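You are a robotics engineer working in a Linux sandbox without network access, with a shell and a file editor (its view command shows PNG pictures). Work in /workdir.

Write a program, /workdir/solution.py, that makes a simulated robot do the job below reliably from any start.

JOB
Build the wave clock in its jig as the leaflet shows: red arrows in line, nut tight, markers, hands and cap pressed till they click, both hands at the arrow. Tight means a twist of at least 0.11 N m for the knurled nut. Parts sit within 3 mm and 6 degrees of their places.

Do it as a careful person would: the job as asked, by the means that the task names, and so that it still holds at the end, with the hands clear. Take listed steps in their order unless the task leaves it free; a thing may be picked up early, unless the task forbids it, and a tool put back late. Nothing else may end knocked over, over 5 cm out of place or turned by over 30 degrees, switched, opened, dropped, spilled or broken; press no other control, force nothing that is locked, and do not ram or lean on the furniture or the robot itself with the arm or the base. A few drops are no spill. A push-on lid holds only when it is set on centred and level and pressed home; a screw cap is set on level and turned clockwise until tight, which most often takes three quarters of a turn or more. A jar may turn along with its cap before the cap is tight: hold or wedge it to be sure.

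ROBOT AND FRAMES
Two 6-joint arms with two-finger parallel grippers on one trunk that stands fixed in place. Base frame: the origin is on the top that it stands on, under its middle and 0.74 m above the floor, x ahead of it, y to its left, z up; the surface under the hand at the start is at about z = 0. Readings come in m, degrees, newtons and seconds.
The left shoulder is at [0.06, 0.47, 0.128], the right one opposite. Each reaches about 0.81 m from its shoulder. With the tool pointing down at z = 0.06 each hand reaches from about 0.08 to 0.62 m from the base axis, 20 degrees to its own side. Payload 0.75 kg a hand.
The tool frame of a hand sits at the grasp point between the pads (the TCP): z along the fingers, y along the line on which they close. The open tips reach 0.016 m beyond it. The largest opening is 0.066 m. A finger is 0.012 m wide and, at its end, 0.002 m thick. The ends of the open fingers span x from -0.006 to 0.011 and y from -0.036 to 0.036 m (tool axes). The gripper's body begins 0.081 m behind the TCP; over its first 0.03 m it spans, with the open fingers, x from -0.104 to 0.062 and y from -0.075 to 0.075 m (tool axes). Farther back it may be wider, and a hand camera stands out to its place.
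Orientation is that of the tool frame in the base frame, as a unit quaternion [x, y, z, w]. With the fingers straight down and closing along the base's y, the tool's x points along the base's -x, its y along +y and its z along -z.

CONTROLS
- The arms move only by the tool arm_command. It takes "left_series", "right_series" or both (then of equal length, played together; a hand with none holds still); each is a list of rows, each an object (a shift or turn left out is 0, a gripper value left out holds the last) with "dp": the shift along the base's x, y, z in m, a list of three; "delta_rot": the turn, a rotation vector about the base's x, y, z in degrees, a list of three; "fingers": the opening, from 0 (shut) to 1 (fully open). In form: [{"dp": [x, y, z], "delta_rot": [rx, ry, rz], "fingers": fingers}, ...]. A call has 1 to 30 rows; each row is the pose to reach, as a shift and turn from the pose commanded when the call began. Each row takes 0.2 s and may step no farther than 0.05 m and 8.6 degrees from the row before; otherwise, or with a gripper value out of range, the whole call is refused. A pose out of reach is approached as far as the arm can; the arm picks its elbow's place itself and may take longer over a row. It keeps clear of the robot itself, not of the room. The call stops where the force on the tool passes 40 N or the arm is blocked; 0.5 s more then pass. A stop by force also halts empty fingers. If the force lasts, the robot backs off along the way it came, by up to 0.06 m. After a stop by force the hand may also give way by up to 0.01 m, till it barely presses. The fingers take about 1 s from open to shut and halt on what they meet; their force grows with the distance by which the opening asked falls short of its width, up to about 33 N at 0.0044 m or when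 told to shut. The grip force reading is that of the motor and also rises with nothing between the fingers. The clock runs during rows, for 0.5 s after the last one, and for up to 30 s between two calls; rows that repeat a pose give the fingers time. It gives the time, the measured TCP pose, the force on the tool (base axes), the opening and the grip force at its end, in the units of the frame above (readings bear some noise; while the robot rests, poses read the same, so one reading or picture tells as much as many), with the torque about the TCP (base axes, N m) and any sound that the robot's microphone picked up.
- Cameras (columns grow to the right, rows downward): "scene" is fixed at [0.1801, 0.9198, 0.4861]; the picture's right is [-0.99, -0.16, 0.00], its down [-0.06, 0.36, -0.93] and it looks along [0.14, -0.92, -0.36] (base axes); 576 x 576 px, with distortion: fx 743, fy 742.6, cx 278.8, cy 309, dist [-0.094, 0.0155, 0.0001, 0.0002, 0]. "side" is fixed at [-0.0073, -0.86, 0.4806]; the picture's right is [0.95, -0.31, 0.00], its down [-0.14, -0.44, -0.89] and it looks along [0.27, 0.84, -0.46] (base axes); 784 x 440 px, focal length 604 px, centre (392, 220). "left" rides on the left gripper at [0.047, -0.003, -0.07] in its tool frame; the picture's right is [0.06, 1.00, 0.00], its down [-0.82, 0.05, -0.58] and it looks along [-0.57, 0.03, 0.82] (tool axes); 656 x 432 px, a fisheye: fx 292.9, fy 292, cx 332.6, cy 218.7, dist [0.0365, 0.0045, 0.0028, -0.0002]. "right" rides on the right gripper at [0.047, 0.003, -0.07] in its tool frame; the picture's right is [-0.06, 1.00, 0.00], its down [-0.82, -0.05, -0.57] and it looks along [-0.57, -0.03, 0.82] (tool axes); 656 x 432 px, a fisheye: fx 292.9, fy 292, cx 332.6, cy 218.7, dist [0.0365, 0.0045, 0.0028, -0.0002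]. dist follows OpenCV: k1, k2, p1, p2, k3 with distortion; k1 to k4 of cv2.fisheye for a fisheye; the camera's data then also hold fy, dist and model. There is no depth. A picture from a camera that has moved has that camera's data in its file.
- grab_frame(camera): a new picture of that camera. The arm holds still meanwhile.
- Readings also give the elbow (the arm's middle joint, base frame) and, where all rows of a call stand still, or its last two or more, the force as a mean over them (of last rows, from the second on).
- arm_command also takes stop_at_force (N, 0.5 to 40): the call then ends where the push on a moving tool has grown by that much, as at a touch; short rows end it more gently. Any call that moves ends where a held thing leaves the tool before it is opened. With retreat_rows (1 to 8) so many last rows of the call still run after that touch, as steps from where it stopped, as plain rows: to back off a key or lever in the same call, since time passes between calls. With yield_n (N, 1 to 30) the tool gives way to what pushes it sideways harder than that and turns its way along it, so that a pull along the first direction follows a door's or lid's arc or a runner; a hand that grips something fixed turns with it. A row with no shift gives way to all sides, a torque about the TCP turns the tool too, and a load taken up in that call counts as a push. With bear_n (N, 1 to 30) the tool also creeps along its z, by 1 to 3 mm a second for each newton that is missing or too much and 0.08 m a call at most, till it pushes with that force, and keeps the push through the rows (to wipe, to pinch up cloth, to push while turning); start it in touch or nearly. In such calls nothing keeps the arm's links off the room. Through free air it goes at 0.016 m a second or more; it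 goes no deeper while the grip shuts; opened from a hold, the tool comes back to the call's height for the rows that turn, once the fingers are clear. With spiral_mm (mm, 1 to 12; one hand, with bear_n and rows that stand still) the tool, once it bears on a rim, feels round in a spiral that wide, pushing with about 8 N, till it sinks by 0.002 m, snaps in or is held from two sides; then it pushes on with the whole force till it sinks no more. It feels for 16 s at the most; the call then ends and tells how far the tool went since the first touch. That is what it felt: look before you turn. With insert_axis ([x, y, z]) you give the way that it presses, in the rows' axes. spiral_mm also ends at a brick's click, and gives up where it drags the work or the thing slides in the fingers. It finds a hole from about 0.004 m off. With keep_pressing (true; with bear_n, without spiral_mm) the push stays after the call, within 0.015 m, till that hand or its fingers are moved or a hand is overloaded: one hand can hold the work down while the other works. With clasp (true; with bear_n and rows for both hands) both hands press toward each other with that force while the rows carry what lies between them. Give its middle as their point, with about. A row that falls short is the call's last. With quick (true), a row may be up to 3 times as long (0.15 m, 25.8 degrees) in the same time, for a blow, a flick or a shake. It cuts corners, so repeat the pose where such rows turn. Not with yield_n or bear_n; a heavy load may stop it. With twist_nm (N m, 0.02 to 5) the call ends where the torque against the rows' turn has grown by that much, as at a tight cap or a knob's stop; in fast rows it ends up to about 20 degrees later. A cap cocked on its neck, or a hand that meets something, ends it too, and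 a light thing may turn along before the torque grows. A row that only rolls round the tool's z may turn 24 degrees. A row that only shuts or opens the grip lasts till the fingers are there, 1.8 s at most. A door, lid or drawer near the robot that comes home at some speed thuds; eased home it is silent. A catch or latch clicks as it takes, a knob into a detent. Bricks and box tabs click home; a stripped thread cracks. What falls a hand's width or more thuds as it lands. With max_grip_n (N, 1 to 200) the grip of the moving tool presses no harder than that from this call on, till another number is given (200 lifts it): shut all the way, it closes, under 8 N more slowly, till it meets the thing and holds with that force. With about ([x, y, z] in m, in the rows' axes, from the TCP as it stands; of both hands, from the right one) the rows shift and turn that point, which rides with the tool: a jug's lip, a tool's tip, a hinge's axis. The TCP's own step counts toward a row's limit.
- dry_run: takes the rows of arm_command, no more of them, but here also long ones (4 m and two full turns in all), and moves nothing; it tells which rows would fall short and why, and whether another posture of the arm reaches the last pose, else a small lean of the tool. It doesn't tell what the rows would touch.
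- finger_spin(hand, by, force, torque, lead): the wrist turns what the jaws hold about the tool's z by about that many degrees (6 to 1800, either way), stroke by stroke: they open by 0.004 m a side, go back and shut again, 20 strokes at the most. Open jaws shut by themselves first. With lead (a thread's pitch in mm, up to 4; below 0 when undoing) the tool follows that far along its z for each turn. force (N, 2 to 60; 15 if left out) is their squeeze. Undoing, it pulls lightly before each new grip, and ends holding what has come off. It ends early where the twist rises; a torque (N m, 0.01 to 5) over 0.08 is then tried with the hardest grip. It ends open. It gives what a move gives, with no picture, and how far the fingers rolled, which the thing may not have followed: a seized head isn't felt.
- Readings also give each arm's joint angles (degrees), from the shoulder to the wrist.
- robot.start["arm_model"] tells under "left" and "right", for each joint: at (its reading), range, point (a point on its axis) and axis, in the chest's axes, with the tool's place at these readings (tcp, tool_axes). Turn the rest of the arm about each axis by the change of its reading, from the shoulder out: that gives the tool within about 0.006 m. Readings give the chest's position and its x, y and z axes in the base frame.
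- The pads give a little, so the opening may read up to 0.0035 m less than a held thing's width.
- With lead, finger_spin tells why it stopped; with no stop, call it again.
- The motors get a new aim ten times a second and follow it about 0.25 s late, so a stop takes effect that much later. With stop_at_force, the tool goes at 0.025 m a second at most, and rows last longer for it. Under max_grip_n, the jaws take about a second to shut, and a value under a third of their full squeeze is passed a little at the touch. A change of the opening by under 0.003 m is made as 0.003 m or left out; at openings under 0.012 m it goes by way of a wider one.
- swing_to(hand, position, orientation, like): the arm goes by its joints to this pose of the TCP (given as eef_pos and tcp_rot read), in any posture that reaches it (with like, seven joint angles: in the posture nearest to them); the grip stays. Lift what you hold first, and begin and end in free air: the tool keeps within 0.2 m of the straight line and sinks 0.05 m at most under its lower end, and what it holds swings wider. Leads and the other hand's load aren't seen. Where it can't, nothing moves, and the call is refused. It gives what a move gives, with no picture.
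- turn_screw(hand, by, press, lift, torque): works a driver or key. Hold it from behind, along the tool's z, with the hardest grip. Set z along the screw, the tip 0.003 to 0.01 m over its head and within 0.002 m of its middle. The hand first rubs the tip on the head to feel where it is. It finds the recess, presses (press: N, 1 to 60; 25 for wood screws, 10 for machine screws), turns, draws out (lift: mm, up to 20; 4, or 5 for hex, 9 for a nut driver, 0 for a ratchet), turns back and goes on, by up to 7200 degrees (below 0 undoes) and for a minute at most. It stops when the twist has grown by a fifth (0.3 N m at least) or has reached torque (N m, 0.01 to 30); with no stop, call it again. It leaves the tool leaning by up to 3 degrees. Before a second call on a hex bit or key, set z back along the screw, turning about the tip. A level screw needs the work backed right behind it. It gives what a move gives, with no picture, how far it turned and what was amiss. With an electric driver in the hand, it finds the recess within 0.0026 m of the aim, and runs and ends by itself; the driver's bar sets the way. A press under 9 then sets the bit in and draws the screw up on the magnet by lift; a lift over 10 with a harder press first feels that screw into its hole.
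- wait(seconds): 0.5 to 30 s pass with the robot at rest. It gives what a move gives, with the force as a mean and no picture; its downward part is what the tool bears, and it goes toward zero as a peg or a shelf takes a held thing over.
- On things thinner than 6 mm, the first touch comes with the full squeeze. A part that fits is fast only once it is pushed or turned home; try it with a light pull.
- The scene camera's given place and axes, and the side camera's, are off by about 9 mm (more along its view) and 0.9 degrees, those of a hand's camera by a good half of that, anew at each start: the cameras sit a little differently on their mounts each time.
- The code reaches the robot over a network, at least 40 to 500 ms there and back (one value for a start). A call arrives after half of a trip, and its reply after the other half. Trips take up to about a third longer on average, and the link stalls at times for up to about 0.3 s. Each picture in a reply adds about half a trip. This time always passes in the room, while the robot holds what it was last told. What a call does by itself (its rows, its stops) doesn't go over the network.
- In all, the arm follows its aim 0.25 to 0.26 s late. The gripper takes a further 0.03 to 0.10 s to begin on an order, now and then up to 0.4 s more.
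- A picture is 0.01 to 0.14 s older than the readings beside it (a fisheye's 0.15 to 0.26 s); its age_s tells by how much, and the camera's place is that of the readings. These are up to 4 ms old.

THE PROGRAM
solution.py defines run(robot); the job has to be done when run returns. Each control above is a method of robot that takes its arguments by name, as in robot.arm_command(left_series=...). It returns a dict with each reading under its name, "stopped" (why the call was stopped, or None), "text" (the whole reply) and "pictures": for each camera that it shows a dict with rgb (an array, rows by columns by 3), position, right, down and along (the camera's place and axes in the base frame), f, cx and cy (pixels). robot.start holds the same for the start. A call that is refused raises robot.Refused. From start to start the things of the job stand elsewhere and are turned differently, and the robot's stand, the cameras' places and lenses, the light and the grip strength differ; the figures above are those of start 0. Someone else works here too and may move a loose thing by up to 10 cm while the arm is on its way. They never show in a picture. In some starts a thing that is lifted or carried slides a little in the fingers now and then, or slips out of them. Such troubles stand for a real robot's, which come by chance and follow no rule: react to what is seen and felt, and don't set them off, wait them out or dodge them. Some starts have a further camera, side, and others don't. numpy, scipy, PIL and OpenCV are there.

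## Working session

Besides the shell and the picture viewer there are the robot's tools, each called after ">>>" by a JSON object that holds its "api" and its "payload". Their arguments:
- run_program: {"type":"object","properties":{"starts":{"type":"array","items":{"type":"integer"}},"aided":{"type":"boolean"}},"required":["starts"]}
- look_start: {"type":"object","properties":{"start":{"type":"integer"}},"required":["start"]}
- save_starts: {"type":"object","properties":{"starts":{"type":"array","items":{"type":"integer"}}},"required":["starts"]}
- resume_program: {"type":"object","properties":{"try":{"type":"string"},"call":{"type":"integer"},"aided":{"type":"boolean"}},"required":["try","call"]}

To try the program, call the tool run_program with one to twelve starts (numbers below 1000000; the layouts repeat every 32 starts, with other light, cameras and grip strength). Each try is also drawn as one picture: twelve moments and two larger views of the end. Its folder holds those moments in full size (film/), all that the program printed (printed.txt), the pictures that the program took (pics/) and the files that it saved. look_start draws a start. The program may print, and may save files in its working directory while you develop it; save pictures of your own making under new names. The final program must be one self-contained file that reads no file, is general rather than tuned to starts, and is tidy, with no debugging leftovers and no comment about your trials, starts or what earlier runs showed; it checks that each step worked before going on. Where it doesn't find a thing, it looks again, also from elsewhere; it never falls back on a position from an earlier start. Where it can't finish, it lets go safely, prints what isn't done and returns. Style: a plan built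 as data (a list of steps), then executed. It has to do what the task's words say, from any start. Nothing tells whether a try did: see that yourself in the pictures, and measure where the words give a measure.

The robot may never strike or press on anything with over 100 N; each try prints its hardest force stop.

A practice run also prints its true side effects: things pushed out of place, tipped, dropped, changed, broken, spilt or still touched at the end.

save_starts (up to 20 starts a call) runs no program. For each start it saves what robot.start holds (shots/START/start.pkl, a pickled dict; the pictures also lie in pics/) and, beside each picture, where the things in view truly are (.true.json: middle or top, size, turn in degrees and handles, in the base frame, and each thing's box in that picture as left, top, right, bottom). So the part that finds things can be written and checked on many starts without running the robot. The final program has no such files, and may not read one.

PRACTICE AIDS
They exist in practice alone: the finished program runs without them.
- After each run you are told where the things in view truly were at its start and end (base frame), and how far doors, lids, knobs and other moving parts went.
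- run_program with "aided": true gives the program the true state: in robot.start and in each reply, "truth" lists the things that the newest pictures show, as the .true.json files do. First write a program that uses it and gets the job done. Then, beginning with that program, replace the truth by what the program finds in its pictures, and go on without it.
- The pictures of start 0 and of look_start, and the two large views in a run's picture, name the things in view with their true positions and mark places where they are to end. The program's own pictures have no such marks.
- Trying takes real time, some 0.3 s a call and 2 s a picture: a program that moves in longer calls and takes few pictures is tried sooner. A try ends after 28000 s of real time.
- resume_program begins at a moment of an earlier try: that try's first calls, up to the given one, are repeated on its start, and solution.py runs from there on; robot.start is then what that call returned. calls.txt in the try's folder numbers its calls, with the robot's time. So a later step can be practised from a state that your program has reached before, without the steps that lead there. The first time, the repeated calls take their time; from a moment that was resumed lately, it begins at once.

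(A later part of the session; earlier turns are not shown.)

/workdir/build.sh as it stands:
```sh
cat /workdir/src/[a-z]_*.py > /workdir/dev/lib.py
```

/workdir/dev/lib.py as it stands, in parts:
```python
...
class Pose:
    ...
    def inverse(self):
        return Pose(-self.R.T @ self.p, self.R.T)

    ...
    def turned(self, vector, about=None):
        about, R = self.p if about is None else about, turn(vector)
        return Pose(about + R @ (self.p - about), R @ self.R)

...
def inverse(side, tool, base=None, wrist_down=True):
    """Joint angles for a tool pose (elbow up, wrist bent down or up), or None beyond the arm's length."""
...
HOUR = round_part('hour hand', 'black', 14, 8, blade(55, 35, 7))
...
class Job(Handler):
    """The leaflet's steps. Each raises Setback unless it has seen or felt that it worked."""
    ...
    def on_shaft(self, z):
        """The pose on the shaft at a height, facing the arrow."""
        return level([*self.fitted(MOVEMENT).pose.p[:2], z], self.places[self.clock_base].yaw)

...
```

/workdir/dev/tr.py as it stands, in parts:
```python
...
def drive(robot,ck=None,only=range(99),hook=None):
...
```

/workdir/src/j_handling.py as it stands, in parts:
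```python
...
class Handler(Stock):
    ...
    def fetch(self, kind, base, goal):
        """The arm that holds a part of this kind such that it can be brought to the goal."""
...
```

```bash
cd /workdir; sh build.sh; cat > solution.py <<'E'
import sys; sys.path.insert(0,'/workdir/dev')
from tr import *
def hook(job):
    if os.getcwd().endswith('start6'):
        def ffs(s,kind,z):
            g=s.on_shaft(z)
            if kind is HOUR: g=g.turned(Z*8)
            return s.fetch(kind,s.clock_base,s.places[s.clock_base].inverse()@g)
        Job.fetch_for_shaft=ffs
def run(robot): drive(robot,hook=hook)
E
cat src/j_handling.py
```

```text
# ---------------------------------------------------------------- taking and carrying parts

DEPTHS = (0.006, 0.0045, 0.0035, 0.0025, 0.0015, 0.0005, -0.0005)
# The room that a hand should keep at its sides and below it: what is wished for first, what just suffices last.
MARGINS = ((0.003, 0.0009), (0.0007, 0.0009), (0.0007, -0.0001))
SPINS = [level([0, 0, 0], yaw) for yaw in range(0, 360, 15)]


def hold(kind, pitch, depth, yaw=0.0):
    """A part's pose in the tool's frame when the fingertips reach depth beyond its middle."""
    R = attitude(yaw, pitch)
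    return Pose(Z * kind.height / 2 - R @ [PAD_MIDDLE, 0, TIP - depth], R).inverse()


def spun(kind, pose):
    """The poses that are all the same to a part."""
    return [pose] if kind in POINTED else [pose @ spin for spin in SPINS]


def opening_for(kind):
    return min(FULL_OPENING, kind.width + 0.013)


def strain(arm, tool, most_lean=46.0):
    """How awkward a pose near a surface is for an arm; infinite if it will not do."""
    lean = np.degrees(np.arccos(np.clip(-tool.R[2, 2], -1, 1)))
    q = arm.joints(tool) if lean < most_lean and abs(tool.R[2, 1]) < 0.12 else None
    if not in_range(q) or q[2] < 42:
        return np.inf
    return (lean / 20) ** 2 + (max(0, 68 - q[2]) / 14) ** 2 + (q[3] / 60) ** 2 + (max(0, 40 - abs(q[4])) / 12) ** 2 + (q[5] / 100) ** 2


@dataclass
class Load:
    """What a hand holds: the part, its pose in the tool's frame, its goal in the frame of the place named base, and the tool's pose when it took it."""
    part: Part
    held: Pose
    base: str
    goal: Pose
    final: bool = True
    origin: Pose = None

    def points(self):
        return self.held(np.vstack([solid[::len(solid) // 16 + 1] for solid in self.part.kind.solids]))


class Handler(Stock):
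    """Takes parts from wherever they lie and brings them to where they are wanted."""

    def fits_in(self, tool, opening, solids, aside, below):
        """Whether the hand keeps these margins from the solids."""
        points = hand_points(opening)
        return gap(solids, tool.shifted(Z * aside)(points), 0.04 * (TIP - points[:, 2])) > aside + below

    def deepest_grips(self, arm, ranked, grip, solids, aside, below):
        """For each depth of grip, the least awkward of the ranked poses of a part at which the hand fits in, open and shut."""
        kind, best = grip.args[0], {}
        depths = [depth for depth in DEPTHS[::-1] if depth + kind.height / 2 > 0.0009]
        for cost, pose in ranked:
            if self.headroom(arm, pose @ grip(0.003).inverse()) < 0.012:
                continue
            for depth in (depth for depth in depths if depth not in best):
                tool = pose @ grip(depth).inverse()
                if not self.fits_in(tool, opening_for(kind), solids, aside, below) or not self.fits_in(tool, kind.width - 0.002, solids, 0.0007, below):
                    break
                best[depth] = cost, pose
            if len(best) == len(depths) or (best and cost > min(best.values(), key=lambda pair: pair[0])[0] + 1.5):
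                break
        return best

    def plan_move(self, part, base, goals, final=True):
        """The arm, its pose at the part and the load with which a loose part is best taken to one of the goals; None if there is no way."""
        kind, place = part.kind, self.places[base]
        solids, options = self.solids([part]) + part.solids()[1:], []
        yaws = range(0, 360, 90 if kind is MOVEMENT else 15 if kind in POINTED else 360)
        for arm, pitch, yaw in itertools.product(self.arms.values(), range(-180, 180, 5), yaws):
            tool, ends = hold(kind, pitch, 0.003, yaw).inverse(), []
            for poses, most_lean in ((spun(kind, part.pose), 57), ((place @ goal for goal in goals), 31 if final else 57)):
                costs = ((strain(arm, pose @ tool, most_lean), pose) for pose in poses)
                ends.append(sorted((pair for pair in costs if pair[0] < np.inf), key=lambda pair: pair[0]))
                if not ends[-1]:
                    break
            else:
                options.append((ends[0][0][0] + ends[1][0][0], arm, partial(hold, kind, pitch, yaw=yaw), ends))
        options.sort(key=lambda option: option[0])
        for margins in MARGINS:
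            best = (np.inf, None)
            for bound, arm, grip, (sources, targets) in options:
                if bound >= best[0] or (best[1] and bound > options[0][0] + 4):
                    break
                takes = self.deepest_grips(arm, sources, grip, solids, *margins)
                for depth, (cost, goal) in (self.deepest_grips(arm, targets, grip, solids, *margins) if takes else {}).items():
                    cost += takes[depth][0] + (DEPTHS[0] - depth) / 0.0012 if depth in takes else np.inf
                    if cost < best[0]:
                        best = cost, (arm, takes[depth][1] @ grip(depth).inverse(), Load(part, grip(depth), base, place.inverse() @ goal, final))
            if best[1]:
                return best[1]
        return None

    def nearest_arm(self, point):
        return min(self.arms.values(), key=lambda arm: norm(point - SHOULDER[arm.side]) - 0.1 * (arm is self.right))

    def close_views(self, point, distance=0.15, arm=None):
        return list(self.looks(arm or self.nearest_arm(point), point, distance, 2, CLOSE_VIEWS, 20))

    def inspect(self, part):
        """Looks closely at a loose part and at what lies round it; tells whether it is still there, and searches nearby if not."""
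        middle = part.middle
        pictures = self.close_views(middle, 0.19 if part.kind in POINTED else 0.15)
        for name in BOARDS:
            if self.on_board(name, middle) and not self.refit(name, pictures):
                self.find_again(name)
        self.take_stock(pictures, middle, 0.055)
        if self.missing(part.kind):
            self.take_stock(list(self.looks(self.nearest_arm(middle), middle, 0.27, 4, WIDE_VIEWS, 8)), middle, 0.14)
        return part in self.parts

    def locate(self, kind, near):
        """A loose part of this kind, freshly inspected; the bench is searched if none is known."""
        for _ in range(KIT[kind] + 2):
            if not self.loose(kind):
                self.survey([kind])
            if not self.loose(kind):
                break
            part = min(self.loose(kind), key=lambda part: norm(part.middle - near))
            if self.inspect(part):
                return part
        raise Setback(f'no {kind.name} was found')

    def refit(self, name, pictures):
        """Brings a landmark's place up to date with pictures; tells whether they show it."""
        old, shape = self.places[name], SHAPES[name]
        if name == 'dial':
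            markers = [part.pose.p for part in self.parts if part.kind.peg]
            shape = partial(shape, hours=[h for h in HOURS if all(norm(old(dial_hole(h)) - p) > 0.012 for p in markers)], centre=False)
        for yaw in (0, 3, -3):
            fit = fit_shape(shape, old.turned(Z * yaw), (2, 2, 0.3, 0.1, 0.1, 1.5), list(map(self.view, pictures)))
            if fit.support > (0.5 if yaw else 0.4) and fit.count > 25:
                self.shift(name, level([*fit.pose.p[:2], old.p[2]], fit.pose.yaw))
                return True
        return False

    def find_again(self, name):
        """Searches for a landmark that has been moved."""
        self.shift(name, self.find_landmark(name)[0])
        self.refit(name, self.close_views(self.places[name].p, 0.2))

    def shift(self, name, pose):
        """Puts a landmark, and what it carries, at a new pose."""
        change, self.places[name] = pose @ self.places[name].inverse(), pose
        if name == self.clock_base:
            for part in self.parts:
                part.pose = change @ part.pose if part.fitted else part.pose

    def take(self, arm, tool, load):
        """Picks up a part with the tool at the given pose, as corrected by a last look."""
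        part, kind = load.part, load.part.kind
        self.travel(arm, tool.shifted(Z * 0.02), opening=opening_for(kind), rest=2)
        swivel = 2 if kind in POINTED or 10 < part.pose.tilt < 170 else 0.01
        fit = fit_part(kind, part.pose, (2, 2, 0.01, 0.01, 0.01, swivel), [self.view(arm.look())], 0.003)
        if fit.support < 0.35:
            raise Setback(f'the {kind.name} is no longer where it was seen')
        tool, part.pose = fit.pose @ part.pose.inverse() @ tool, fit.pose
        arm.settle(tool.shifted(Z * 0.02), 0.001, 0.002)
        arm.go(tool, step=0.007)
        arm.settle(tool, 0.001, 0.0008, 3)
        if (tool(PINCH) - part.pose.p)[2] > max(0, kind.height - 0.0025):
            arm.go(tool.shifted(-Z * 0.001), free=False)
        arm.fingers(0, 6, max_grip_n=6 if kind is RUBBER else 200)
        if not -0.004 < arm.width - kind.width < 0.002:
            self.let_go(arm)
            raise Setback(f'the {kind.name} was not gripped')
        load.held.p += (arm.pose.inverse() @ tool @ load.held).p * [1, 0, 1] - load.held.p * [1, 0, 1]
        self.parts.remove(part)
        arm.load, load.origin = load, tool
        arm.go(tool.shifted(Z * 0.02), step=0.008)

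    def let_go(self, arm, rise=0.025):
        """Opens the fingers, a little at first, and lifts them clear."""
        width = arm.load.part.kind.width if arm.load else arm.width
        arm.fingers(min(FULL_OPENING, width + 0.003), 2)
        arm.fingers(min(FULL_OPENING, width + 0.011), 2)
        arm.load = None
        arm.go(arm.pose.shifted(Z * rise), step=0.009, free=False)

    def check_grip(self, arm):
        kind = arm.load.part.kind
        if arm.width < kind.width - 0.005:
            arm.load = None
            raise Setback(f'the {kind.name} has slipped out of the fingers')

    def measure_load(self, arm, picture):
        """Finds how the part sits between the fingers; it may have slid down."""
        load, kind = arm.load, arm.load.part.kind
        self.check_grip(arm)
        up = unit(load.held.R[:, 2] * [1, 0, 1])
        frame = Pose(load.held.p, np.column_stack([np.cross(Y, up), Y, up]))
        views = [(picture, self.cal.camera(picture).at(frame.inverse() @ self.cal.mount(arm.side)))]
        start, down = frame.inverse() @ load.held, -(arm.pose.R @ frame.R)[2]
        sigma = (0.4, 0.3, 4, 0.3, 0.4 if kind is MOVEMENT else 1.5, 0.3)
        fits = [fit_part(kind, start.shifted(down * slide), sigma, views, 0.003) for slide in (0, 0.0035, 0.007)]
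        fit = max(fits, key=lambda fit: fit.count * fit.support)
        if fit.support > 0.4:
            load.held = frame @ fit.pose

    def aim(self, arm):
        """The tool pose that puts the load at its goal."""
        return self.places[arm.load.base] @ arm.load.goal @ arm.load.held.inverse()

    def deliver(self, arm, above):
        """Brings the load over its goal, where both are measured once more; gives the tool pose that puts it there."""
        self.travel(arm, self.aim(arm).shifted(Z * above), rest=2)
        picture = arm.look()
        self.measure_load(arm, picture)
        if arm.load.base in SHAPES:
            self.refit(arm.load.base, [picture])
        return self.aim(arm)

    def set_down(self, arm):
        """Leaves the load at its goal as a loose part."""
        part, tool = arm.load.part, self.deliver(arm, 0.02)
        arm.settle(tool.shifted(Z * 0.007), 0.0007 if arm.load.base == 'rack' else 0.003, 0.0015)
        arm.go(tool, step=0.003, free=False)
        if arm.pose.p[2] - tool.p[2] > 0.001:
            arm.go(tool.shifted(-Z * 0.001), free=False)
        part.pose = self.places[arm.load.base] @ arm.load.goal
        self.let_go(arm)
        self.parts.append(part)

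    def free_spots(self, without):
        """Bare places on the table that both arms reach."""
        spots = np.array([[x, y, 0] for x in np.arange(0.04, 0.46, 0.015) for y in np.arange(-0.24, 0.25, 0.015)])
        solids = self.solids([without])[1:] + self.tall_solids() + [pillar(self.places['jig'].p, 2 * DIAL_RADIUS + 0.02, 0.06), pillar([0, 0, 0], 0.17, 1)]
        room = np.min([solid.distance(spots + Z * 0.004) for solid in solids], axis=0)
        merit = 4 * np.minimum(room, 0.045) - np.maximum(0.55, np.max([norm((spots - SHOULDER[side])[:, :2]) for side in SIDES], axis=0))
        for _ in range(3):
            spot = spots[merit.argmax()]
            merit[norm(spots - spot) < 0.04] = -9
            yield spot

    def staging_goals(self, part):
        """Where a part can be put so that it is easier to fit, best first: upright in the rack or on the table, else less tipped than it is."""
        kind, rack, tilt = part.kind, self.places['rack'], part.pose.tilt
        if kind is SMALL and (tilt > 10 or norm((part.middle - self.places['jig'].p)[:2]) < JIG_RADIUS + 0.04):
            room = {tuple(hole): min(0.06, *(norm(other.middle - rack(hole)) for other in self.parts)) for hole in RACK_HOLES}
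            yield 'rack', [Pose(hole + Z * 0.0015) @ spin for hole in sorted(room, key=room.get)[-4:] if room[hole] > 0.02 for spin in SPINS]
        spots = list(self.free_spots(part))
        for wanted in {LARGE: (0, 44, 90, 108), SMALL: (0, 90, 108)}.get(kind, (0,)):
            for spot in spots if wanted < tilt + 10 else ():
                yield 'table', [kind.resting(spot + Z * 0.0003, spin.R @ turn(Y * wanted * sign)) for spin in SPINS for sign in {1, -1 if wanted else 1}]

    def restage(self, part):
        for base, goals in self.staging_goals(part):
            move = self.plan_move(part, base, goals, final=False)
            if move:
                self.take(*move)
                return self.set_down(move[0])
        raise Setback(f'the {part.kind.name} lies where no hand can take it')

    def fetch(self, kind, base, goal):
        """The arm that holds a part of this kind such that it can be brought to the goal."""
        for arm in self.arms.values():
            if arm.load and arm.load.final:
                return arm
            if arm.load:
                self.set_down(arm)
        part = self.locate(kind, self.places[base](goal.p))
        for _ in range(4):
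            move = self.plan_move(part, base, spun(kind, goal))
            if move:
                self.take(*move)
                return move[0]
            self.restage(part)
            part = self.locate(kind, part.middle)
        raise Setback(f'no hand can bring the {kind.name} to its place')

    def tips_on(self, point, opening, without=()):
        """The arm and the tool pose with which the fingertips best rest on a point from above."""
        solids, options = self.solids(without), []
        for arm, pitch, yaw in itertools.product(self.arms.values(), range(0, 31, 6), range(0, 360, 15)):
            R = attitude(yaw, pitch)
            tool = Pose(point - R @ [0.0086 if pitch else 0.0036, 0, TIP], R)
            options.append((strain(arm, tool) + norm(arm.pose.p - tool.p) * 10 + norm(turn_of(arm.pose.R @ R.T)) / 40, arm, tool))
        for cost, arm, tool in sorted(options, key=lambda option: option[0]):
            if cost < np.inf and self.fits_in(tool.shifted(Z * 0.002), opening, solids, 0, 0.0009) and self.headroom(arm, tool) > 0.012:
                return arm, tool
        raise Setback(f'no hand can press on {point.round(3)}')

    def bear(self, arm, tool, at, forces):
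        """Pushes down with one force after the other, until something snaps home."""
        clicks = sum(self.clicks)
        for force in forces:
            arm.push(tool, force * np.array([0.5, 0.7, 0.85, 1, 1, 1]), at)
            if sum(self.clicks) > clicks or arm.cut_short:
                return

    def press(self, point, opening, forces, above=0.012, without=()):
        """Presses down on a point with the fingertips; gives how much higher they came to rest."""
        arm, tool = self.tips_on(point, opening, without)
        over, at = tool.shifted(Z * above), tool.inverse()(point)
        if norm(arm.pose.p - over.p) < 0.03 and norm(turn_of(arm.pose.R @ over.R.T)) < 10:
            arm.go(over, step=0.015)
        else:
            self.travel(arm, over)
        arm.fingers(opening, 4, max_grip_n=200)
        arm.settle(over, 0.001, 0.003)
        arm.go(tool.shifted(Z * 0.001), step=0.006, free=False)
        self.bear(arm, tool, at, forces)
        height = arm.pose.p[2] - tool.p[2]
        arm.push(tool, (4, 0), at)
        arm.go(over, step=0.01, free=False)
        return height
```

>>> {"api": "run_program", "payload": {"starts": [6,28,19,4]}}

```text
start 6: the program ran to its end; ended at 496 s after 214 calls; force stops 0; side effects: none; picture: runs/032_start6/film.png
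truly, at the start (base frame, m): clock movement middle [0.287, -0.346, 0.027], turned -15.0 degrees; poured clock dial middle [0.279, 0.329, 0.043], turned -115.0 degrees; rubber washer middle [0.41, -0.145, 0.018], turned -90.0 degrees; brass washer middle [0.41, -0.205, 0.017], turned -90.0 degrees; knurled nut middle [0.41, -0.265, 0.019], turned -90.0 degrees; large hour marker middle [0.163, -0.083, 0.008], turned 75.0 degrees; large hour marker middle [0.252, -0.17, 0.014], turned -90.0 degrees; large hour marker middle [0.102, -0.148, 0.008], turned -138.0 degrees; large hour marker middle [0.166, -0.303, 0.008], turned -93.0 degrees; small hour marker middle [0.384, -0.087, 0.008], turned -11.0 degrees; small hour marker middle [0.292, -0.17, 0.014], turned -90.0 degrees; small hour marker middle [0.292, -0.21, 0.014], turned -90.0 degrees; small hour marker middle [0.292, -0.25, 0.014], turned -90.0 degrees; small hour marker middle [0.37, -0.133, 0.006], turned 96.0 degrees; small hour marker middle [0.332, -0.17, 0.014], turned -90.0 degrees; small hour marker middle [0.332, -0.21, 0.014], turned -90.0 degrees
truly, at the end (base frame, m): clock movement middle [0.287, -0.346, 0.027], turned -15.0 degrees; poured clock dial middle [0.279, 0.329, 0.043], turned -115.0 degrees; rubber washer middle [0.41, -0.145, 0.018], turned -90.0 degrees; brass washer middle [0.41, -0.205, 0.017], turned -90.0 degrees; knurled nut middle [0.41, -0.265, 0.019], turned -90.0 degrees; large hour marker middle [0.163, -0.083, 0.008], turned 75.0 degrees; large hour marker middle [0.252, -0.17, 0.014], turned -90.0 degrees; large hour marker middle [0.102, -0.148, 0.008], turned -138.0 degrees; large hour marker middle [0.166, -0.303, 0.008], turned -93.0 degrees; small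 hour marker middle [0.384, -0.087, 0.008], turned -11.0 degrees; small hour marker middle [0.292, -0.17, 0.014], turned -90.0 degrees; small hour marker middle [0.292, -0.21, 0.014], turned -90.0 degrees; small hour marker middle [0.292, -0.25, 0.014], turned -90.0 degrees; small hour marker middle [0.37, -0.133, 0.006], turned 96.0 degrees; small hour marker middle [0.332, -0.17, 0.014], turned -90.0 degrees; small hour marker middle [0.332, -0.21, 0.014], turned -90.0 degrees
#134 Setback: the movement does not go into the pocket.
#157 Setback: the movement does not go into the pocket.
#180 Setback: the movement does not go into the pocket.
#207 Setback: the movement does not go into the pocket.
gave up at 4 movement in the pocket

start 28: the program ran to its end; ended at 486 s after 234 calls; force stops 0; side effects: none; picture: runs/032_start28/film.png
truly, at the start (base frame, m): clock movement middle [0.306, -0.412, 0.027], turned 58.0 degrees; poured clock dial middle [0.154, 0.251, 0.043], turned -122.0 degrees; rubber washer middle [0.411, -0.143, 0.018], turned -82.0 degrees; brass washer middle [0.419, -0.203, 0.017], turned -82.0 degrees; knurled nut middle [0.427, -0.262, 0.019], turned -82.0 degrees; large hour marker middle [0.149, -0.064, 0.008], turned -65.0 degrees; large hour marker middle [0.032, -0.079, 0.008], turned 33.0 degrees; large hour marker middle [0.141, -0.225, 0.008], turned -110.0 degrees; large hour marker middle [0.159, -0.281, 0.014], turned -101.0 degrees; small hour marker middle [0.333, 0.03, 0.014], turned 70.0 degrees; small hour marker middle [0.123, -0.021, 0.008], turned -53.0 degrees; small hour marker middle [0.206, -0.25, 0.014], turned -101.0 degrees; small hour marker middle [0.199, -0.289, 0.014],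 turned -101.0 degrees; small hour marker middle [0.303, -0.114, 0.008], turned 105.0 degrees; small hour marker middle [0.297, -0.213, 0.006], turned 77.0 degrees; small hour marker middle [0.245, -0.257, 0.014], turned -101.0 degrees
truly, at the end (base frame, m): clock movement middle [0.305, -0.411, 0.027], turned 58.0 degrees; poured clock dial middle [0.154, 0.251, 0.043], turned -122.0 degrees; rubber washer middle [0.411, -0.143, 0.018], turned -82.0 degrees; brass washer middle [0.419, -0.203, 0.017], turned -82.0 degrees; knurled nut middle [0.427, -0.262, 0.019], turned -82.0 degrees; large hour marker middle [0.149, -0.064, 0.008], turned -65.0 degrees; large hour marker middle [0.032, -0.079, 0.008], turned 33.0 degrees; large hour marker middle [0.141, -0.225, 0.008], turned -110.0 degrees; large hour marker middle [0.159, -0.281, 0.014], turned -101.0 degrees; small hour marker middle [0.333, 0.03, 0.014], turned 70.0 degrees; small hour marker middle [0.123, -0.021, 0.008], turned -53.0 degrees; small hour marker middle [0.206, -0.25, 0.014], turned -101.0 degrees; small hour marker middle [0.199, -0.289, 0.014], turned -101.0 degrees; small hour marker middle [0.303, -0.114, 0.008], turned 105.0 degrees; small hour marker middle [0.297, -0.213, 0.006], turned 77.0 degrees; small hour marker middle [0.245, -0.257, 0.014], turned -101.0 degrees
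#143 Setback: the movement does not go into the pocket.
#172 Setback: the movement does not go into the pocket.
#202 Setback: the movement does not go into the pocket.
#226 Setback: the movement does not go into the pocket.
gave up at 4 movement in the pocket

start 19: the program ran to its end; ended at 475 s after 226 calls; force stops 0; side effects: none; picture: runs/032_start19/film.png
truly, at the start (base frame, m): clock movement middle [0.107, -0.285, 0.027], turned 15.0 degrees; poured clock dial middle [0.265, 0.336, 0.043], turned -105.0 degrees; rubber washer middle [0.36, -0.095, 0.018], turned -90.0 degrees; brass washer middle [0.36, -0.155, 0.017], turned -90.0 degrees; knurled nut middle [0.36, -0.215, 0.019], turned -90.0 degrees; large hour marker middle [0.14, 0.0, 0.008], turned 6.0 degrees; large hour marker middle [0.145, -0.071, 0.008], turned -95.0 degrees; large hour marker middle [0.103, -0.152, 0.008], turned -80.0 degrees; large hour marker middle [0.281, -0.296, 0.008], turned -24.0 degrees; small hour marker middle [0.242, -0.08, 0.014], turned -90.0 degrees; small hour marker middle [0.242, -0.12, 0.014], turned -90.0 degrees; small hour marker middle [0.242, -0.16, 0.014], turned -90.0 degrees; small hour marker middle [0.242, -0.2, 0.014], turned -90.0 degrees; small hour marker middle [0.327, -0.068, 0.008], turned -134.0 degrees; small hour marker middle [0.282, -0.12, 0.014], turned -90.0 degrees; small hour marker middle [0.282, -0.16, 0.014], turned -90.0 degrees
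truly, at the end (base frame, m): clock movement middle [0.108, -0.285, 0.027], turned 15.0 degrees; poured clock dial middle [0.265, 0.336, 0.043], turned -105.0 degrees; rubber washer middle [0.36, -0.095, 0.018], turned -90.0 degrees; brass washer middle [0.36, -0.155, 0.017], turned -90.0 degrees; knurled nut middle [0.36, -0.215, 0.019], turned -90.0 degrees; large hour marker middle [0.14, 0.0, 0.008], turned 6.0 degrees; large hour marker middle [0.145, -0.071, 0.008], turned -95.0 degrees; large hour marker middle [0.103, -0.152, 0.008], turned -80.0 degrees; large hour marker middle [0.281, -0.296, 0.008], turned -24.0 degrees; small hour marker middle [0.242, -0.08, 0.014], turned -90.0 degrees; small hour marker middle [0.242, -0.12, 0.014], turned -90.0 degrees; small hour marker middle [0.242, -0.16, 0.014], turned -90.0 degrees; small hour marker middle [0.242, -0.2, 0.014], turned -90.0 degrees; small hour marker middle [0.327, -0.068, 0.008], turned -134.0 degrees; small hour marker middle [0.282, -0.12, 0.014], turned -90.0 degrees; small hour marker middle [0.282, -0.16, 0.014], turned -90.0 degrees
#138 Setback: the movement does not go into the pocket.
#165 Setback: the movement does not go into the pocket.
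#191 Setback: the movement does not go into the pocket.
#219 Setback: the movement does not go into the pocket.
gave up at 4 movement in the pocket

start 4: the program ran to its end; ended at 1294 s after 504 calls; force stops 4, the hardest at 46 N; side effects: none; picture: runs/032_start4/film.png
truly, at the start (base frame, m): clock movement middle [0.288, -0.407, 0.027], turned -147.0 degrees; poured clock dial middle [0.288, 0.282, 0.043], turned -117.0 degrees; rubber washer middle [0.473, -0.167, 0.018], turned -62.0 degrees; brass washer middle [0.501, -0.22, 0.017], turned -62.0 degrees; knurled nut middle [0.529, -0.273, 0.019], turned -62.0 degrees; large hour marker middle [0.244, -0.066, 0.008], turned -68.0 degrees; large hour marker middle [0.312, -0.174, 0.014], turned -87.0 degrees; large hour marker middle [0.287, -0.216, 0.008], turned -51.0 degrees; large hour marker middle [0.251, -0.135, 0.008], turned 177.0 degrees; small hour marker middle [0.223, 0.006, 0.008], turned 115.0 degrees; small hour marker middle [0.338, -0.097, 0.006], turned -176.0 degrees; small hour marker middle [0.354, -0.212, 0.014], turned -87.0 degrees; small hour marker middle [0.356, -0.252, 0.014], turned -87.0 degrees; small hour marker middle [0.39, -0.13, 0.014], turned -87.0 degrees; small hour marker middle [0.392, -0.17, 0.014], turned -87.0 degrees; small hour marker middle [0.394, -0.21, 0.014], turned -87.0 degrees
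truly, at the end (base frame, m): clock movement middle [0.361, 0.05, 0.057], turned -91.0 degrees; poured clock dial middle [0.35, 0.049, 0.052], turned -83.0 degrees; rubber washer middle [0.35, 0.05, 0.048], turned -48.0 degrees; brass washer middle [0.35, 0.049, 0.056], turned -45.0 degrees; knurled nut middle [0.35, 0.05, 0.059], turned -55.0 degrees; large hour marker middle [0.446, 0.048, 0.063], turned -72.0 degrees; large hour marker middle [0.312, -0.174, 0.014], turned -87.0 degrees; large hour marker middle [0.287, -0.216, 0.008], turned -51.0 degrees; large hour marker middle [0.251, -0.135, 0.008], turned 177.0 degrees; small hour marker middle [0.352, -0.173, 0.014], turned 90.0 degrees; small hour marker middle [0.338, -0.097, 0.006], turned -176.0 degrees; small hour marker middle [0.354, -0.212, 0.014], turned -87.0 degrees; small hour marker middle [0.356, -0.252, 0.014], turned -87.0 degrees; small hour marker middle [0.39, -0.13, 0.014], turned -87.0 degrees; small hour marker middle [0.392, -0.17, 0.014], turned -87.0 degrees; small hour marker middle [0.394, -0.21, 0.014], turned -87.0 degrees
#385 Setback: the large marker has not gone in.
#425 Setback: the large marker has not gone in.
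#463 Setback: the large marker has not gone in.
#502 Setback: the large marker has not gone in.
gave up at 13 marker at 12 in its hole
```

```bash
cd /workdir; cat dev/lg.sh; sh dev/lg.sh 032_start6 4 5 | head -60; cat src/e_arm.py
```

```text
# sh lg.sh run [from-step [to-step]] : condensed log
f=$(ls -d /workdir/runs/$1*|head -1)/log.txt
awk -v a="STEP ${2:-0} " -v b="STEP ${3:-99} " 'index($0,a){f=1} index($0,b){f=0} f' $f | grep -v -E 'examine|DONE|board_shape' | awk '/measure_load/{n++; if(n%3!=1) next} {print}' | sed -E "s/the (left|right) tool went since the first touch/went/; s/, 'stopped in row.*\] at / at /; s/stopped in row [0-9]+ \((left|right) hand\): //; s/; the commanded pose is now the measured one//; s/ cpu[0-9.]+//; s/ +/ /g; s/ marker//; s/, / /g" | cut -c1-${W:-170}
#98 STEP 4 movement in the pocket
#104 plan_move clock movement [288.1 -356.4 -0.0] yaw75.3 tilt0.1 right lean 15/15 depth 3.5 to jig [354.0 50.1 33.5] yaw-0.1 tilt0.0 q [ 18. 5. 129. 11. 60. 24.] [ 57. 4
#106 fit take clock movement d [-0.2 0.0 -0.0] [ 0. 0. -0.1] sup 0.86/228 -> [287.9 -356.4 -0.0] yaw75.2 tilt0.1
#109 take w 0.0549
#111 fit measure_load clock movement d [0.6 -0.0 -0.0] [ 0.1 -0.2 -0.2] sup 0.70/187 -> [0.6 -0.0 -0.0]
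#111 fit refit jig_shape d [-0.2 -0.0 -0.1] [-0. -0. 0.] sup 0.72/76 -> [353.8 50.1 -0.1] yaw-0.1 tilt0.0
#120 fit measure_load clock movement d [-0.1 -0.0 0.1] [ 0. 0.1 -0.1] sup 0.82/221 -> [-0.1 -0.0 0.1]
#120 fit refit jig_shape d [-0.0 0.1 0.0] [-0. -0. 0.] sup 0.72/78 -> [353.8 50.2 -0.0] yaw-0.1 tilt0.0
#127 fit measure_load clock movement d [-0.0 0.0 -0.0] [ 0. -0. 0.] sup 0.79/213 -> [-0.0 0.0 -0.0]
#127 fit refit jig_shape d [0.0 -0.1 -0.1] [-0. -0. 0.] sup 0.71/76 -> [353.8 50.0 -0.1] yaw-0.1 tilt0.0
#134 fit measure_load clock movement d [0.1 0.0 -0.1] [-0. -0. 0.] sup 0.75/203 -> [0.1 0.0 -0.1]
#134 fit refit jig_shape d [0.1 -0.0 0.0] [-0. -0. -0.] sup 0.69/75 -> [353.8 50.0 0.0] yaw-0.1 tilt0.0
#134 PRINT Setback: the movement does not go into the pocket.
#134 RECOVER
#136 fit measure_load clock movement d [-0.1 -0.0 0.1] [-0. 0. -0.] sup 0.81/217 -> [-0.1 -0.0 0.1]
#136 fit refit jig_shape d [-0.0 -0.0 -0.0] [-0. -0. -0.] sup 0.70/76 -> [353.8 50.0 -0.0] yaw-0.1 tilt0.0
#143 fit measure_load clock movement d [0.1 0.0 -0.1] [ 0. -0. 0.] sup 0.77/207 -> [0.1 0.0 -0.1]
#143 fit refit jig_shape d [0.0 0.1 0.2] [-0. -0. 0.] sup 0.69/75 -> [353.8 50.1 0.2] yaw-0.1 tilt0.0
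#150 fit measure_load clock movement d [-0.0 -0.0 0.0] [-0. -0. -0.] sup 0.74/198 -> [-0.0 -0.0 0.0]
#150 fit refit jig_shape d [-0.1 0.0 -0.1] [-0. -0. 0.] sup 0.73/78 -> [353.7 50.1 -0.1] yaw-0.1 tilt0.0
#157 fit measure_load clock movement d [-0.1 -0.0 0.1] [-0. 0. -0.1] sup 0.80/214 -> [-0.1 -0.0 0.1]
#157 fit refit jig_shape d [-0.0 -0.1 0.1] [-0. -0. -0.] sup 0.72/77 -> [353.7 50.1 0.1] yaw-0.1 tilt0.0
#157 PRINT Setback: the movement does not go into the pocket.
#157 RECOVER
#159 fit measure_load clock movement d [0.0 0.0 -0.0] [-0. -0. 0.] sup 0.79/213 -> [0.0 0.0 -0.0]
#159 fit refit jig_shape d [0.3 -0.0 0.1] [-0. -0. 0.] sup 0.72/76 -> [354.0 50.0 0.0] yaw-0.1 tilt0.0
#166 fit measure_load clock movement d [0.1 0.0 -0.1] [0. 0. 0.] sup 0.76/205 -> [0.1 0.0 -0.1]
#166 fit refit jig_shape d [-0.2 0.0 0.1] [ 0. -0. -0.] sup 0.69/75 -> [353.8 50.0 0.1] yaw-0.1 tilt0.0
#173 fit measure_load clock movement d [-0.0 -0.0 0.0] [ 0. -0. 0.] sup 0.76/205 -> [-0.0 -0.0 0.0]
#173 fit refit jig_shape d [0.1 0.2 0.0] [-0. -0. 0.] sup 0.72/78 -> [353.9 50.2 0.0] yaw-0.1 tilt0.0
#180 fit measure_load clock movement d [-0.1 -0.0 0.1] [ 0. 0. -0.] sup 0.80/217 -> [-0.1 -0.0 0.1]
#180 fit refit jig_shape d [-0.1 -0.1 0.1] [-0. -0. -0.] sup 0.70/76 -> [353.9 50.1 0.1] yaw-0.1 tilt0.0
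#180 PRINT Setback: the movement does not go into the pocket.
#180 RECOVER
#182 fit measure_load clock movement d [0.1 0.0 -0.1] [ 0. -0. 0.1] sup 0.76/204 -> [0.1 0.0 -0.1]
#182 fit refit jig_shape d [0.2 0.2 0.1] [-0. -0. -0.] sup 0.71/77 -> [354.0 50.3 0.1] yaw-0.1 tilt0.0
#192 fit measure_load clock movement d [-0.1 -0.0 0.1] [-0. 0. -0.1] sup 0.79/214 -> [-0.1 -0.0 0.1]
#192 fit refit jig_shape d [-0.2 -0.2 0.0] [-0. -0. 0.] sup 0.71/77 -> [353.8 50.1 -0.0] yaw-0.1 tilt0.0
#199 fit measure_load clock movement d [-0.0 0.0 -0.0] [-0. 0. -0.] sup 0.82/221 -> [-0.0 0.0 -0.0]
#199 fit refit jig_shape d [0.1 0.1 0.2] [-0. -0. -0.] sup 0.69/77 -> [353.9 50.2 0.2] yaw-0.1 tilt0.0
#207 fit measure_load clock movement d [0.1 0.0 -0.1] [ 0. -0. 0.1] sup 0.74/198 -> [0.1 0.0 -0.1]
#207 fit refit jig_shape d [-0.3 -0.2 0.1] [-0. -0. -0.] sup 0.71/77 -> [353.7 50.1 0.1] yaw-0.1 tilt0.0
#207 PRINT Setback: the movement does not go into the pocket.
#210 let_go [288.8 -356.9 2.3] yaw74.9 tilt0.3 miss [-59.9 -403.1 -31.2]


# ---------------------------------------------------------------- moving an arm

FULL_OPENING, TIP, PAD_MIDDLE = 0.066, 0.0156, 0.0033
PINCH = np.array([PAD_MIDDLE, 0, TIP])
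STIFFNESS = np.array([43, 265, 227, 78, 74, 10.4])
JOINT_RANGE = np.array([[-170, 170], [-95, 68], [20, 172], [-165, 165], [-100, 121], [-168, 168]])


class Setback(Exception):
    """A step did not work out; it may be tried again."""


def in_range(q):
    return q is not None and bool(np.all((q > JOINT_RANGE[:, 0]) & (q < JOINT_RANGE[:, 1]))) and abs(q[4]) > 10


def joint_lag(side, q):
    """How far the joints trail their command: by weight, and by friction in either direction."""
    tool, points, axes = forward(side, q)
    weights = ((1, 0.35 * points[1] + 0.65 * points[2], 7.8), (2, (points[2] + points[3]) / 2, 7.8), (5, tool([0, 0, -0.12]), 7.4))
    load = sum((np.cross(at - points, -Z * weight) * axes).sum(1) * (np.arange(6) <= last) for last, at, weight in weights)
    return -load * [0, 0.146, 0.146, 0.8, 0.3, 0], np.array([0.1, 0.3, 0.19, 0.15, 0.22, 0.2]) + np.abs(load) * [0, 0.053, 0.05, 0.1, 0, 0]


def eased(count):
    """Fractions of a way that takes about count steps, slow at both ends."""
    speeds = np.ones(1) if count <= 1 else np.r_[0.45, np.ones(int(np.ceil(count - 1))), 0.5, 0.2]
    return np.cumsum(speeds) / speeds.sum()


class Arm:
    """One arm. Its poses are true ones: the calibration and the joints' lag are allowed for."""

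    def __init__(self, robot, side, cal, clicks):
        self.robot, self.side, self.cal, self.clicks, self.load = robot, side, cal, clicks, None
        self.read(robot.start)
        self.command = forward(side, self.q)[0].shifted(Z * 0.0053).turned(Y * -0.87)
        self.doubt = 1.0

    def read(self, reply):
        self.reply = reply
        self.width, self.force = reply[self.side + '_grip_width'], np.array(reply[self.side + '_contact_force'])
        told = Pose(reply[self.side + '_eef_pos'], Rotation.from_quat(reply[self.side + '_tcp_rot']).as_matrix())
        q = np.delete(np.array(reply[self.side + '_joint angles'], float), 2)
        tool, points, axes = forward(self.side, q)
        J = np.vstack([np.eye(6) / 0.04, np.radians(np.cross(axes, tool.p - points)).T / 0.00008, axes.T / 0.04])
        self.q = q + np.linalg.lstsq(J, np.r_[np.zeros(6), (told.p - tool.p) / 0.00008, turn_of(told.R @ tool.R.T) / 0.04], rcond=None)[0]

    @property
    def pose(self):
        return self.cal.tool(self.side, self.q)

    def joints(self, pose):
        return self.cal.joints(self.side, pose, self.q[4] > 0)

    def reaches(self, pose):
        return in_range(self.joints(pose))

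    def way(self, start, goal, step=0.036):
        """Poses along the straight line; the wrist turns as its joints allow. None if some are out of reach."""
        first, last = self.joints(start), self.joints(goal)
        if first is None or not in_range(last):
            return None
        swing = np.abs(last - first)[3:].max()
        poses = [start.towards(goal, part) for part in eased(max(norm(goal.p - start.p) / step, norm(turn_of(goal.R @ start.R.T)) / 6.5))]
        if swing > 60 or not all(map(self.reaches, poses[2:])):
            parts = eased(max(norm(goal.p - start.p) / step, swing / 6.5))
            poses = [Pose(start.p + part * (goal.p - start.p), self.cal.tool(self.side, first + part * (last - first)).R) for part in parts]
        return poses if all(map(self.reaches, poses[2:])) else None

    def within_limits(self, commands):
        """The commands, with more put in wherever a step would be too long for one row."""
        pieces = (int(max(norm(b.p - a.p) / 0.049, norm(turn_of(b.R @ a.R.T)) / 8.4)) + 1 for a, b in zip([self.command] + commands, commands))
        return [a.towards(b, (k + 1) / count) for a, b, count in zip([self.command] + commands, commands, pieces) for k in range(count)]

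    def send(self, commands, opening=None, **options):
        rows = [{'dp': (c.p - self.command.p).tolist(), 'delta_rot': turn_of(c.R @ self.command.R.T).tolist()} for c in self.within_limits(commands)]
        if opening is not None:
            rows = [dict(row, fingers=float(np.clip(opening / FULL_OPENING, 0, 1))) for row in rows]
        try:
            reply = self.robot.arm_command(**{self.side + '_series': rows}, **options)
        except self.robot.Refused as refusal:
            raise Setback(f'a move of the {self.side} arm was refused: {refusal}') from refusal
        self.command = commands[-1]
        self.note(reply, 'bear_n' in options)

    def note(self, reply, adrift=False):
        """Takes in a reply. After a call that steered itself, the commanded pose is guessed and then learnt anew."""
        self.read(reply)
        self.listen(reply)
        self.cut_short = bool(reply['stopped']) or 'out of reach' in reply['text']
        if adrift or self.cut_short:
            self.command, self.doubt = forward(self.side, self.q + joint_lag(self.side, self.q)[0])[0], 1.0

    def listen(self, reply):
        """Notes each snap of a part going home as 1, and each pop of one coming out as -1."""
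        self.clicks += [1 if sound == 'snap' else -1 for line in re.findall('heard:.*', reply['text']) for sound in re.findall('snap|pop', line)]

    def commands_for(self, poses):
        """The commands that take the tool through these poses, and the one that then holds it still."""
        commands, before, way = [], self.q, np.zeros(6)
        for pose in poses:
            q = self.joints(pose)
            if q is None:
                raise Setback(f'the {self.side} arm cannot reach {pose.p.round(3)}')
            moving = np.abs(q - before) > [0.025, 0.04, 0.04, 0.08, 0.08, 0.15]
            way, before = np.where(moving, np.sign(q - before), way), np.where(moving, q, before)
            sag, friction = joint_lag(self.side, q)
            commands.append(forward(self.side, q + sag + way * friction)[0])
        return commands, forward(self.side, q + sag + 0.3 * way * friction)[0]

    def follow(self, poses, opening=None, rest=1, free=True, **options):
        """Moves through the poses. A move through free air also corrects the idea of the commanded pose."""
        commands, holding = self.commands_for(poses)
        commands = self.within_limits(commands + commands[-1:] * 2 + [holding] * rest)
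        for k in range(0, len(commands), 30):
            self.send(commands[k:k + 30], opening, **options)
            if self.cut_short:
                return False
        if free:
            miss = forward(self.side, self.q)[0], forward(self.side, self.joints(poses[-1]))[0]
            self.command = self.command.shifted(self.doubt * (miss[0].p - miss[1].p)).turned(self.doubt * turn_of(miss[0].R @ miss[1].R.T))
            self.doubt = max(0.25, self.doubt * 0.6)
        return True

    def go(self, *goals, step=0.036, **options):
        ways = [self.way(a, b, step) for a, b in zip((self.pose,) + goals, goals)]
        if None in ways:
            raise Setback(f'the {self.side} arm has no way to {goals[-1].p.round(3)}')
        if not self.follow(sum(ways, []), **options):
            raise Setback(f'the {self.side} arm was stopped: {self.reply["stopped"] or "out of reach"}')

    def settle(self, goal, within=0.0006, height=0.0012, tries=6):
        """Corrects until the tool is within a level distance, and a height, of the goal."""
        for _ in range(tries):
            miss = self.pose.p - goal.p
            if norm(miss[:2]) < within and abs(miss[2]) < height:
                return True
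            self.go(goal)
        return False

    def yielding(self, pose, force, at):
        """The pose to aim at so that the tool, kept at this pose by what it touches at the point at, exerts the force."""
        q = self.joints(pose)
        if q is None:
            raise Setback(f'the {self.side} arm cannot reach {pose.p.round(3)}')
        tool, points, axes = forward(self.side, q)
        return self.cal.tool(self.side, q + np.degrees((np.cross(tool(at) - points, force) * axes).sum(1) / STIFFNESS))

    def push(self, goal, forces, at):
        """Leans down on what the tool touches with one force after the other, such that it does not slide off the goal."""
        aims = [self.joints(self.yielding(goal, -Z * force, at)) for force in forces]
        self.send([forward(self.side, q + joint_lag(self.side, q)[0])[0] for q in aims])

    @property
    def twist(self):
        """The torque against a clockwise turn of the downward hand."""
        return self.reply[self.side + '_ft_torque'][2]

    def fingers(self, opening, rows=3, **options):
        self.send([self.command] * rows, opening, **options)

    def look(self):
        reply = self.robot.grab_frame(camera=self.side)
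        self.listen(reply)
        return Picture(self.side, reply['pictures'][self.side], self.width, self.cal, self.q[4] > 0)

    def view_of(self, target, distance, pitch=0.0, roll=0.0, yaw=0.0, off=18.0):
        """The tool pose from which the camera sees a target at a distance, off degrees from the fingers' direction."""
        R = attitude(bearing(target - SHOULDER[self.side]) + yaw, pitch, roll)
        return Pose(target - distance * R @ turn(-Y * off) @ Z - R @ MOUNT[self.side].p, R)
```

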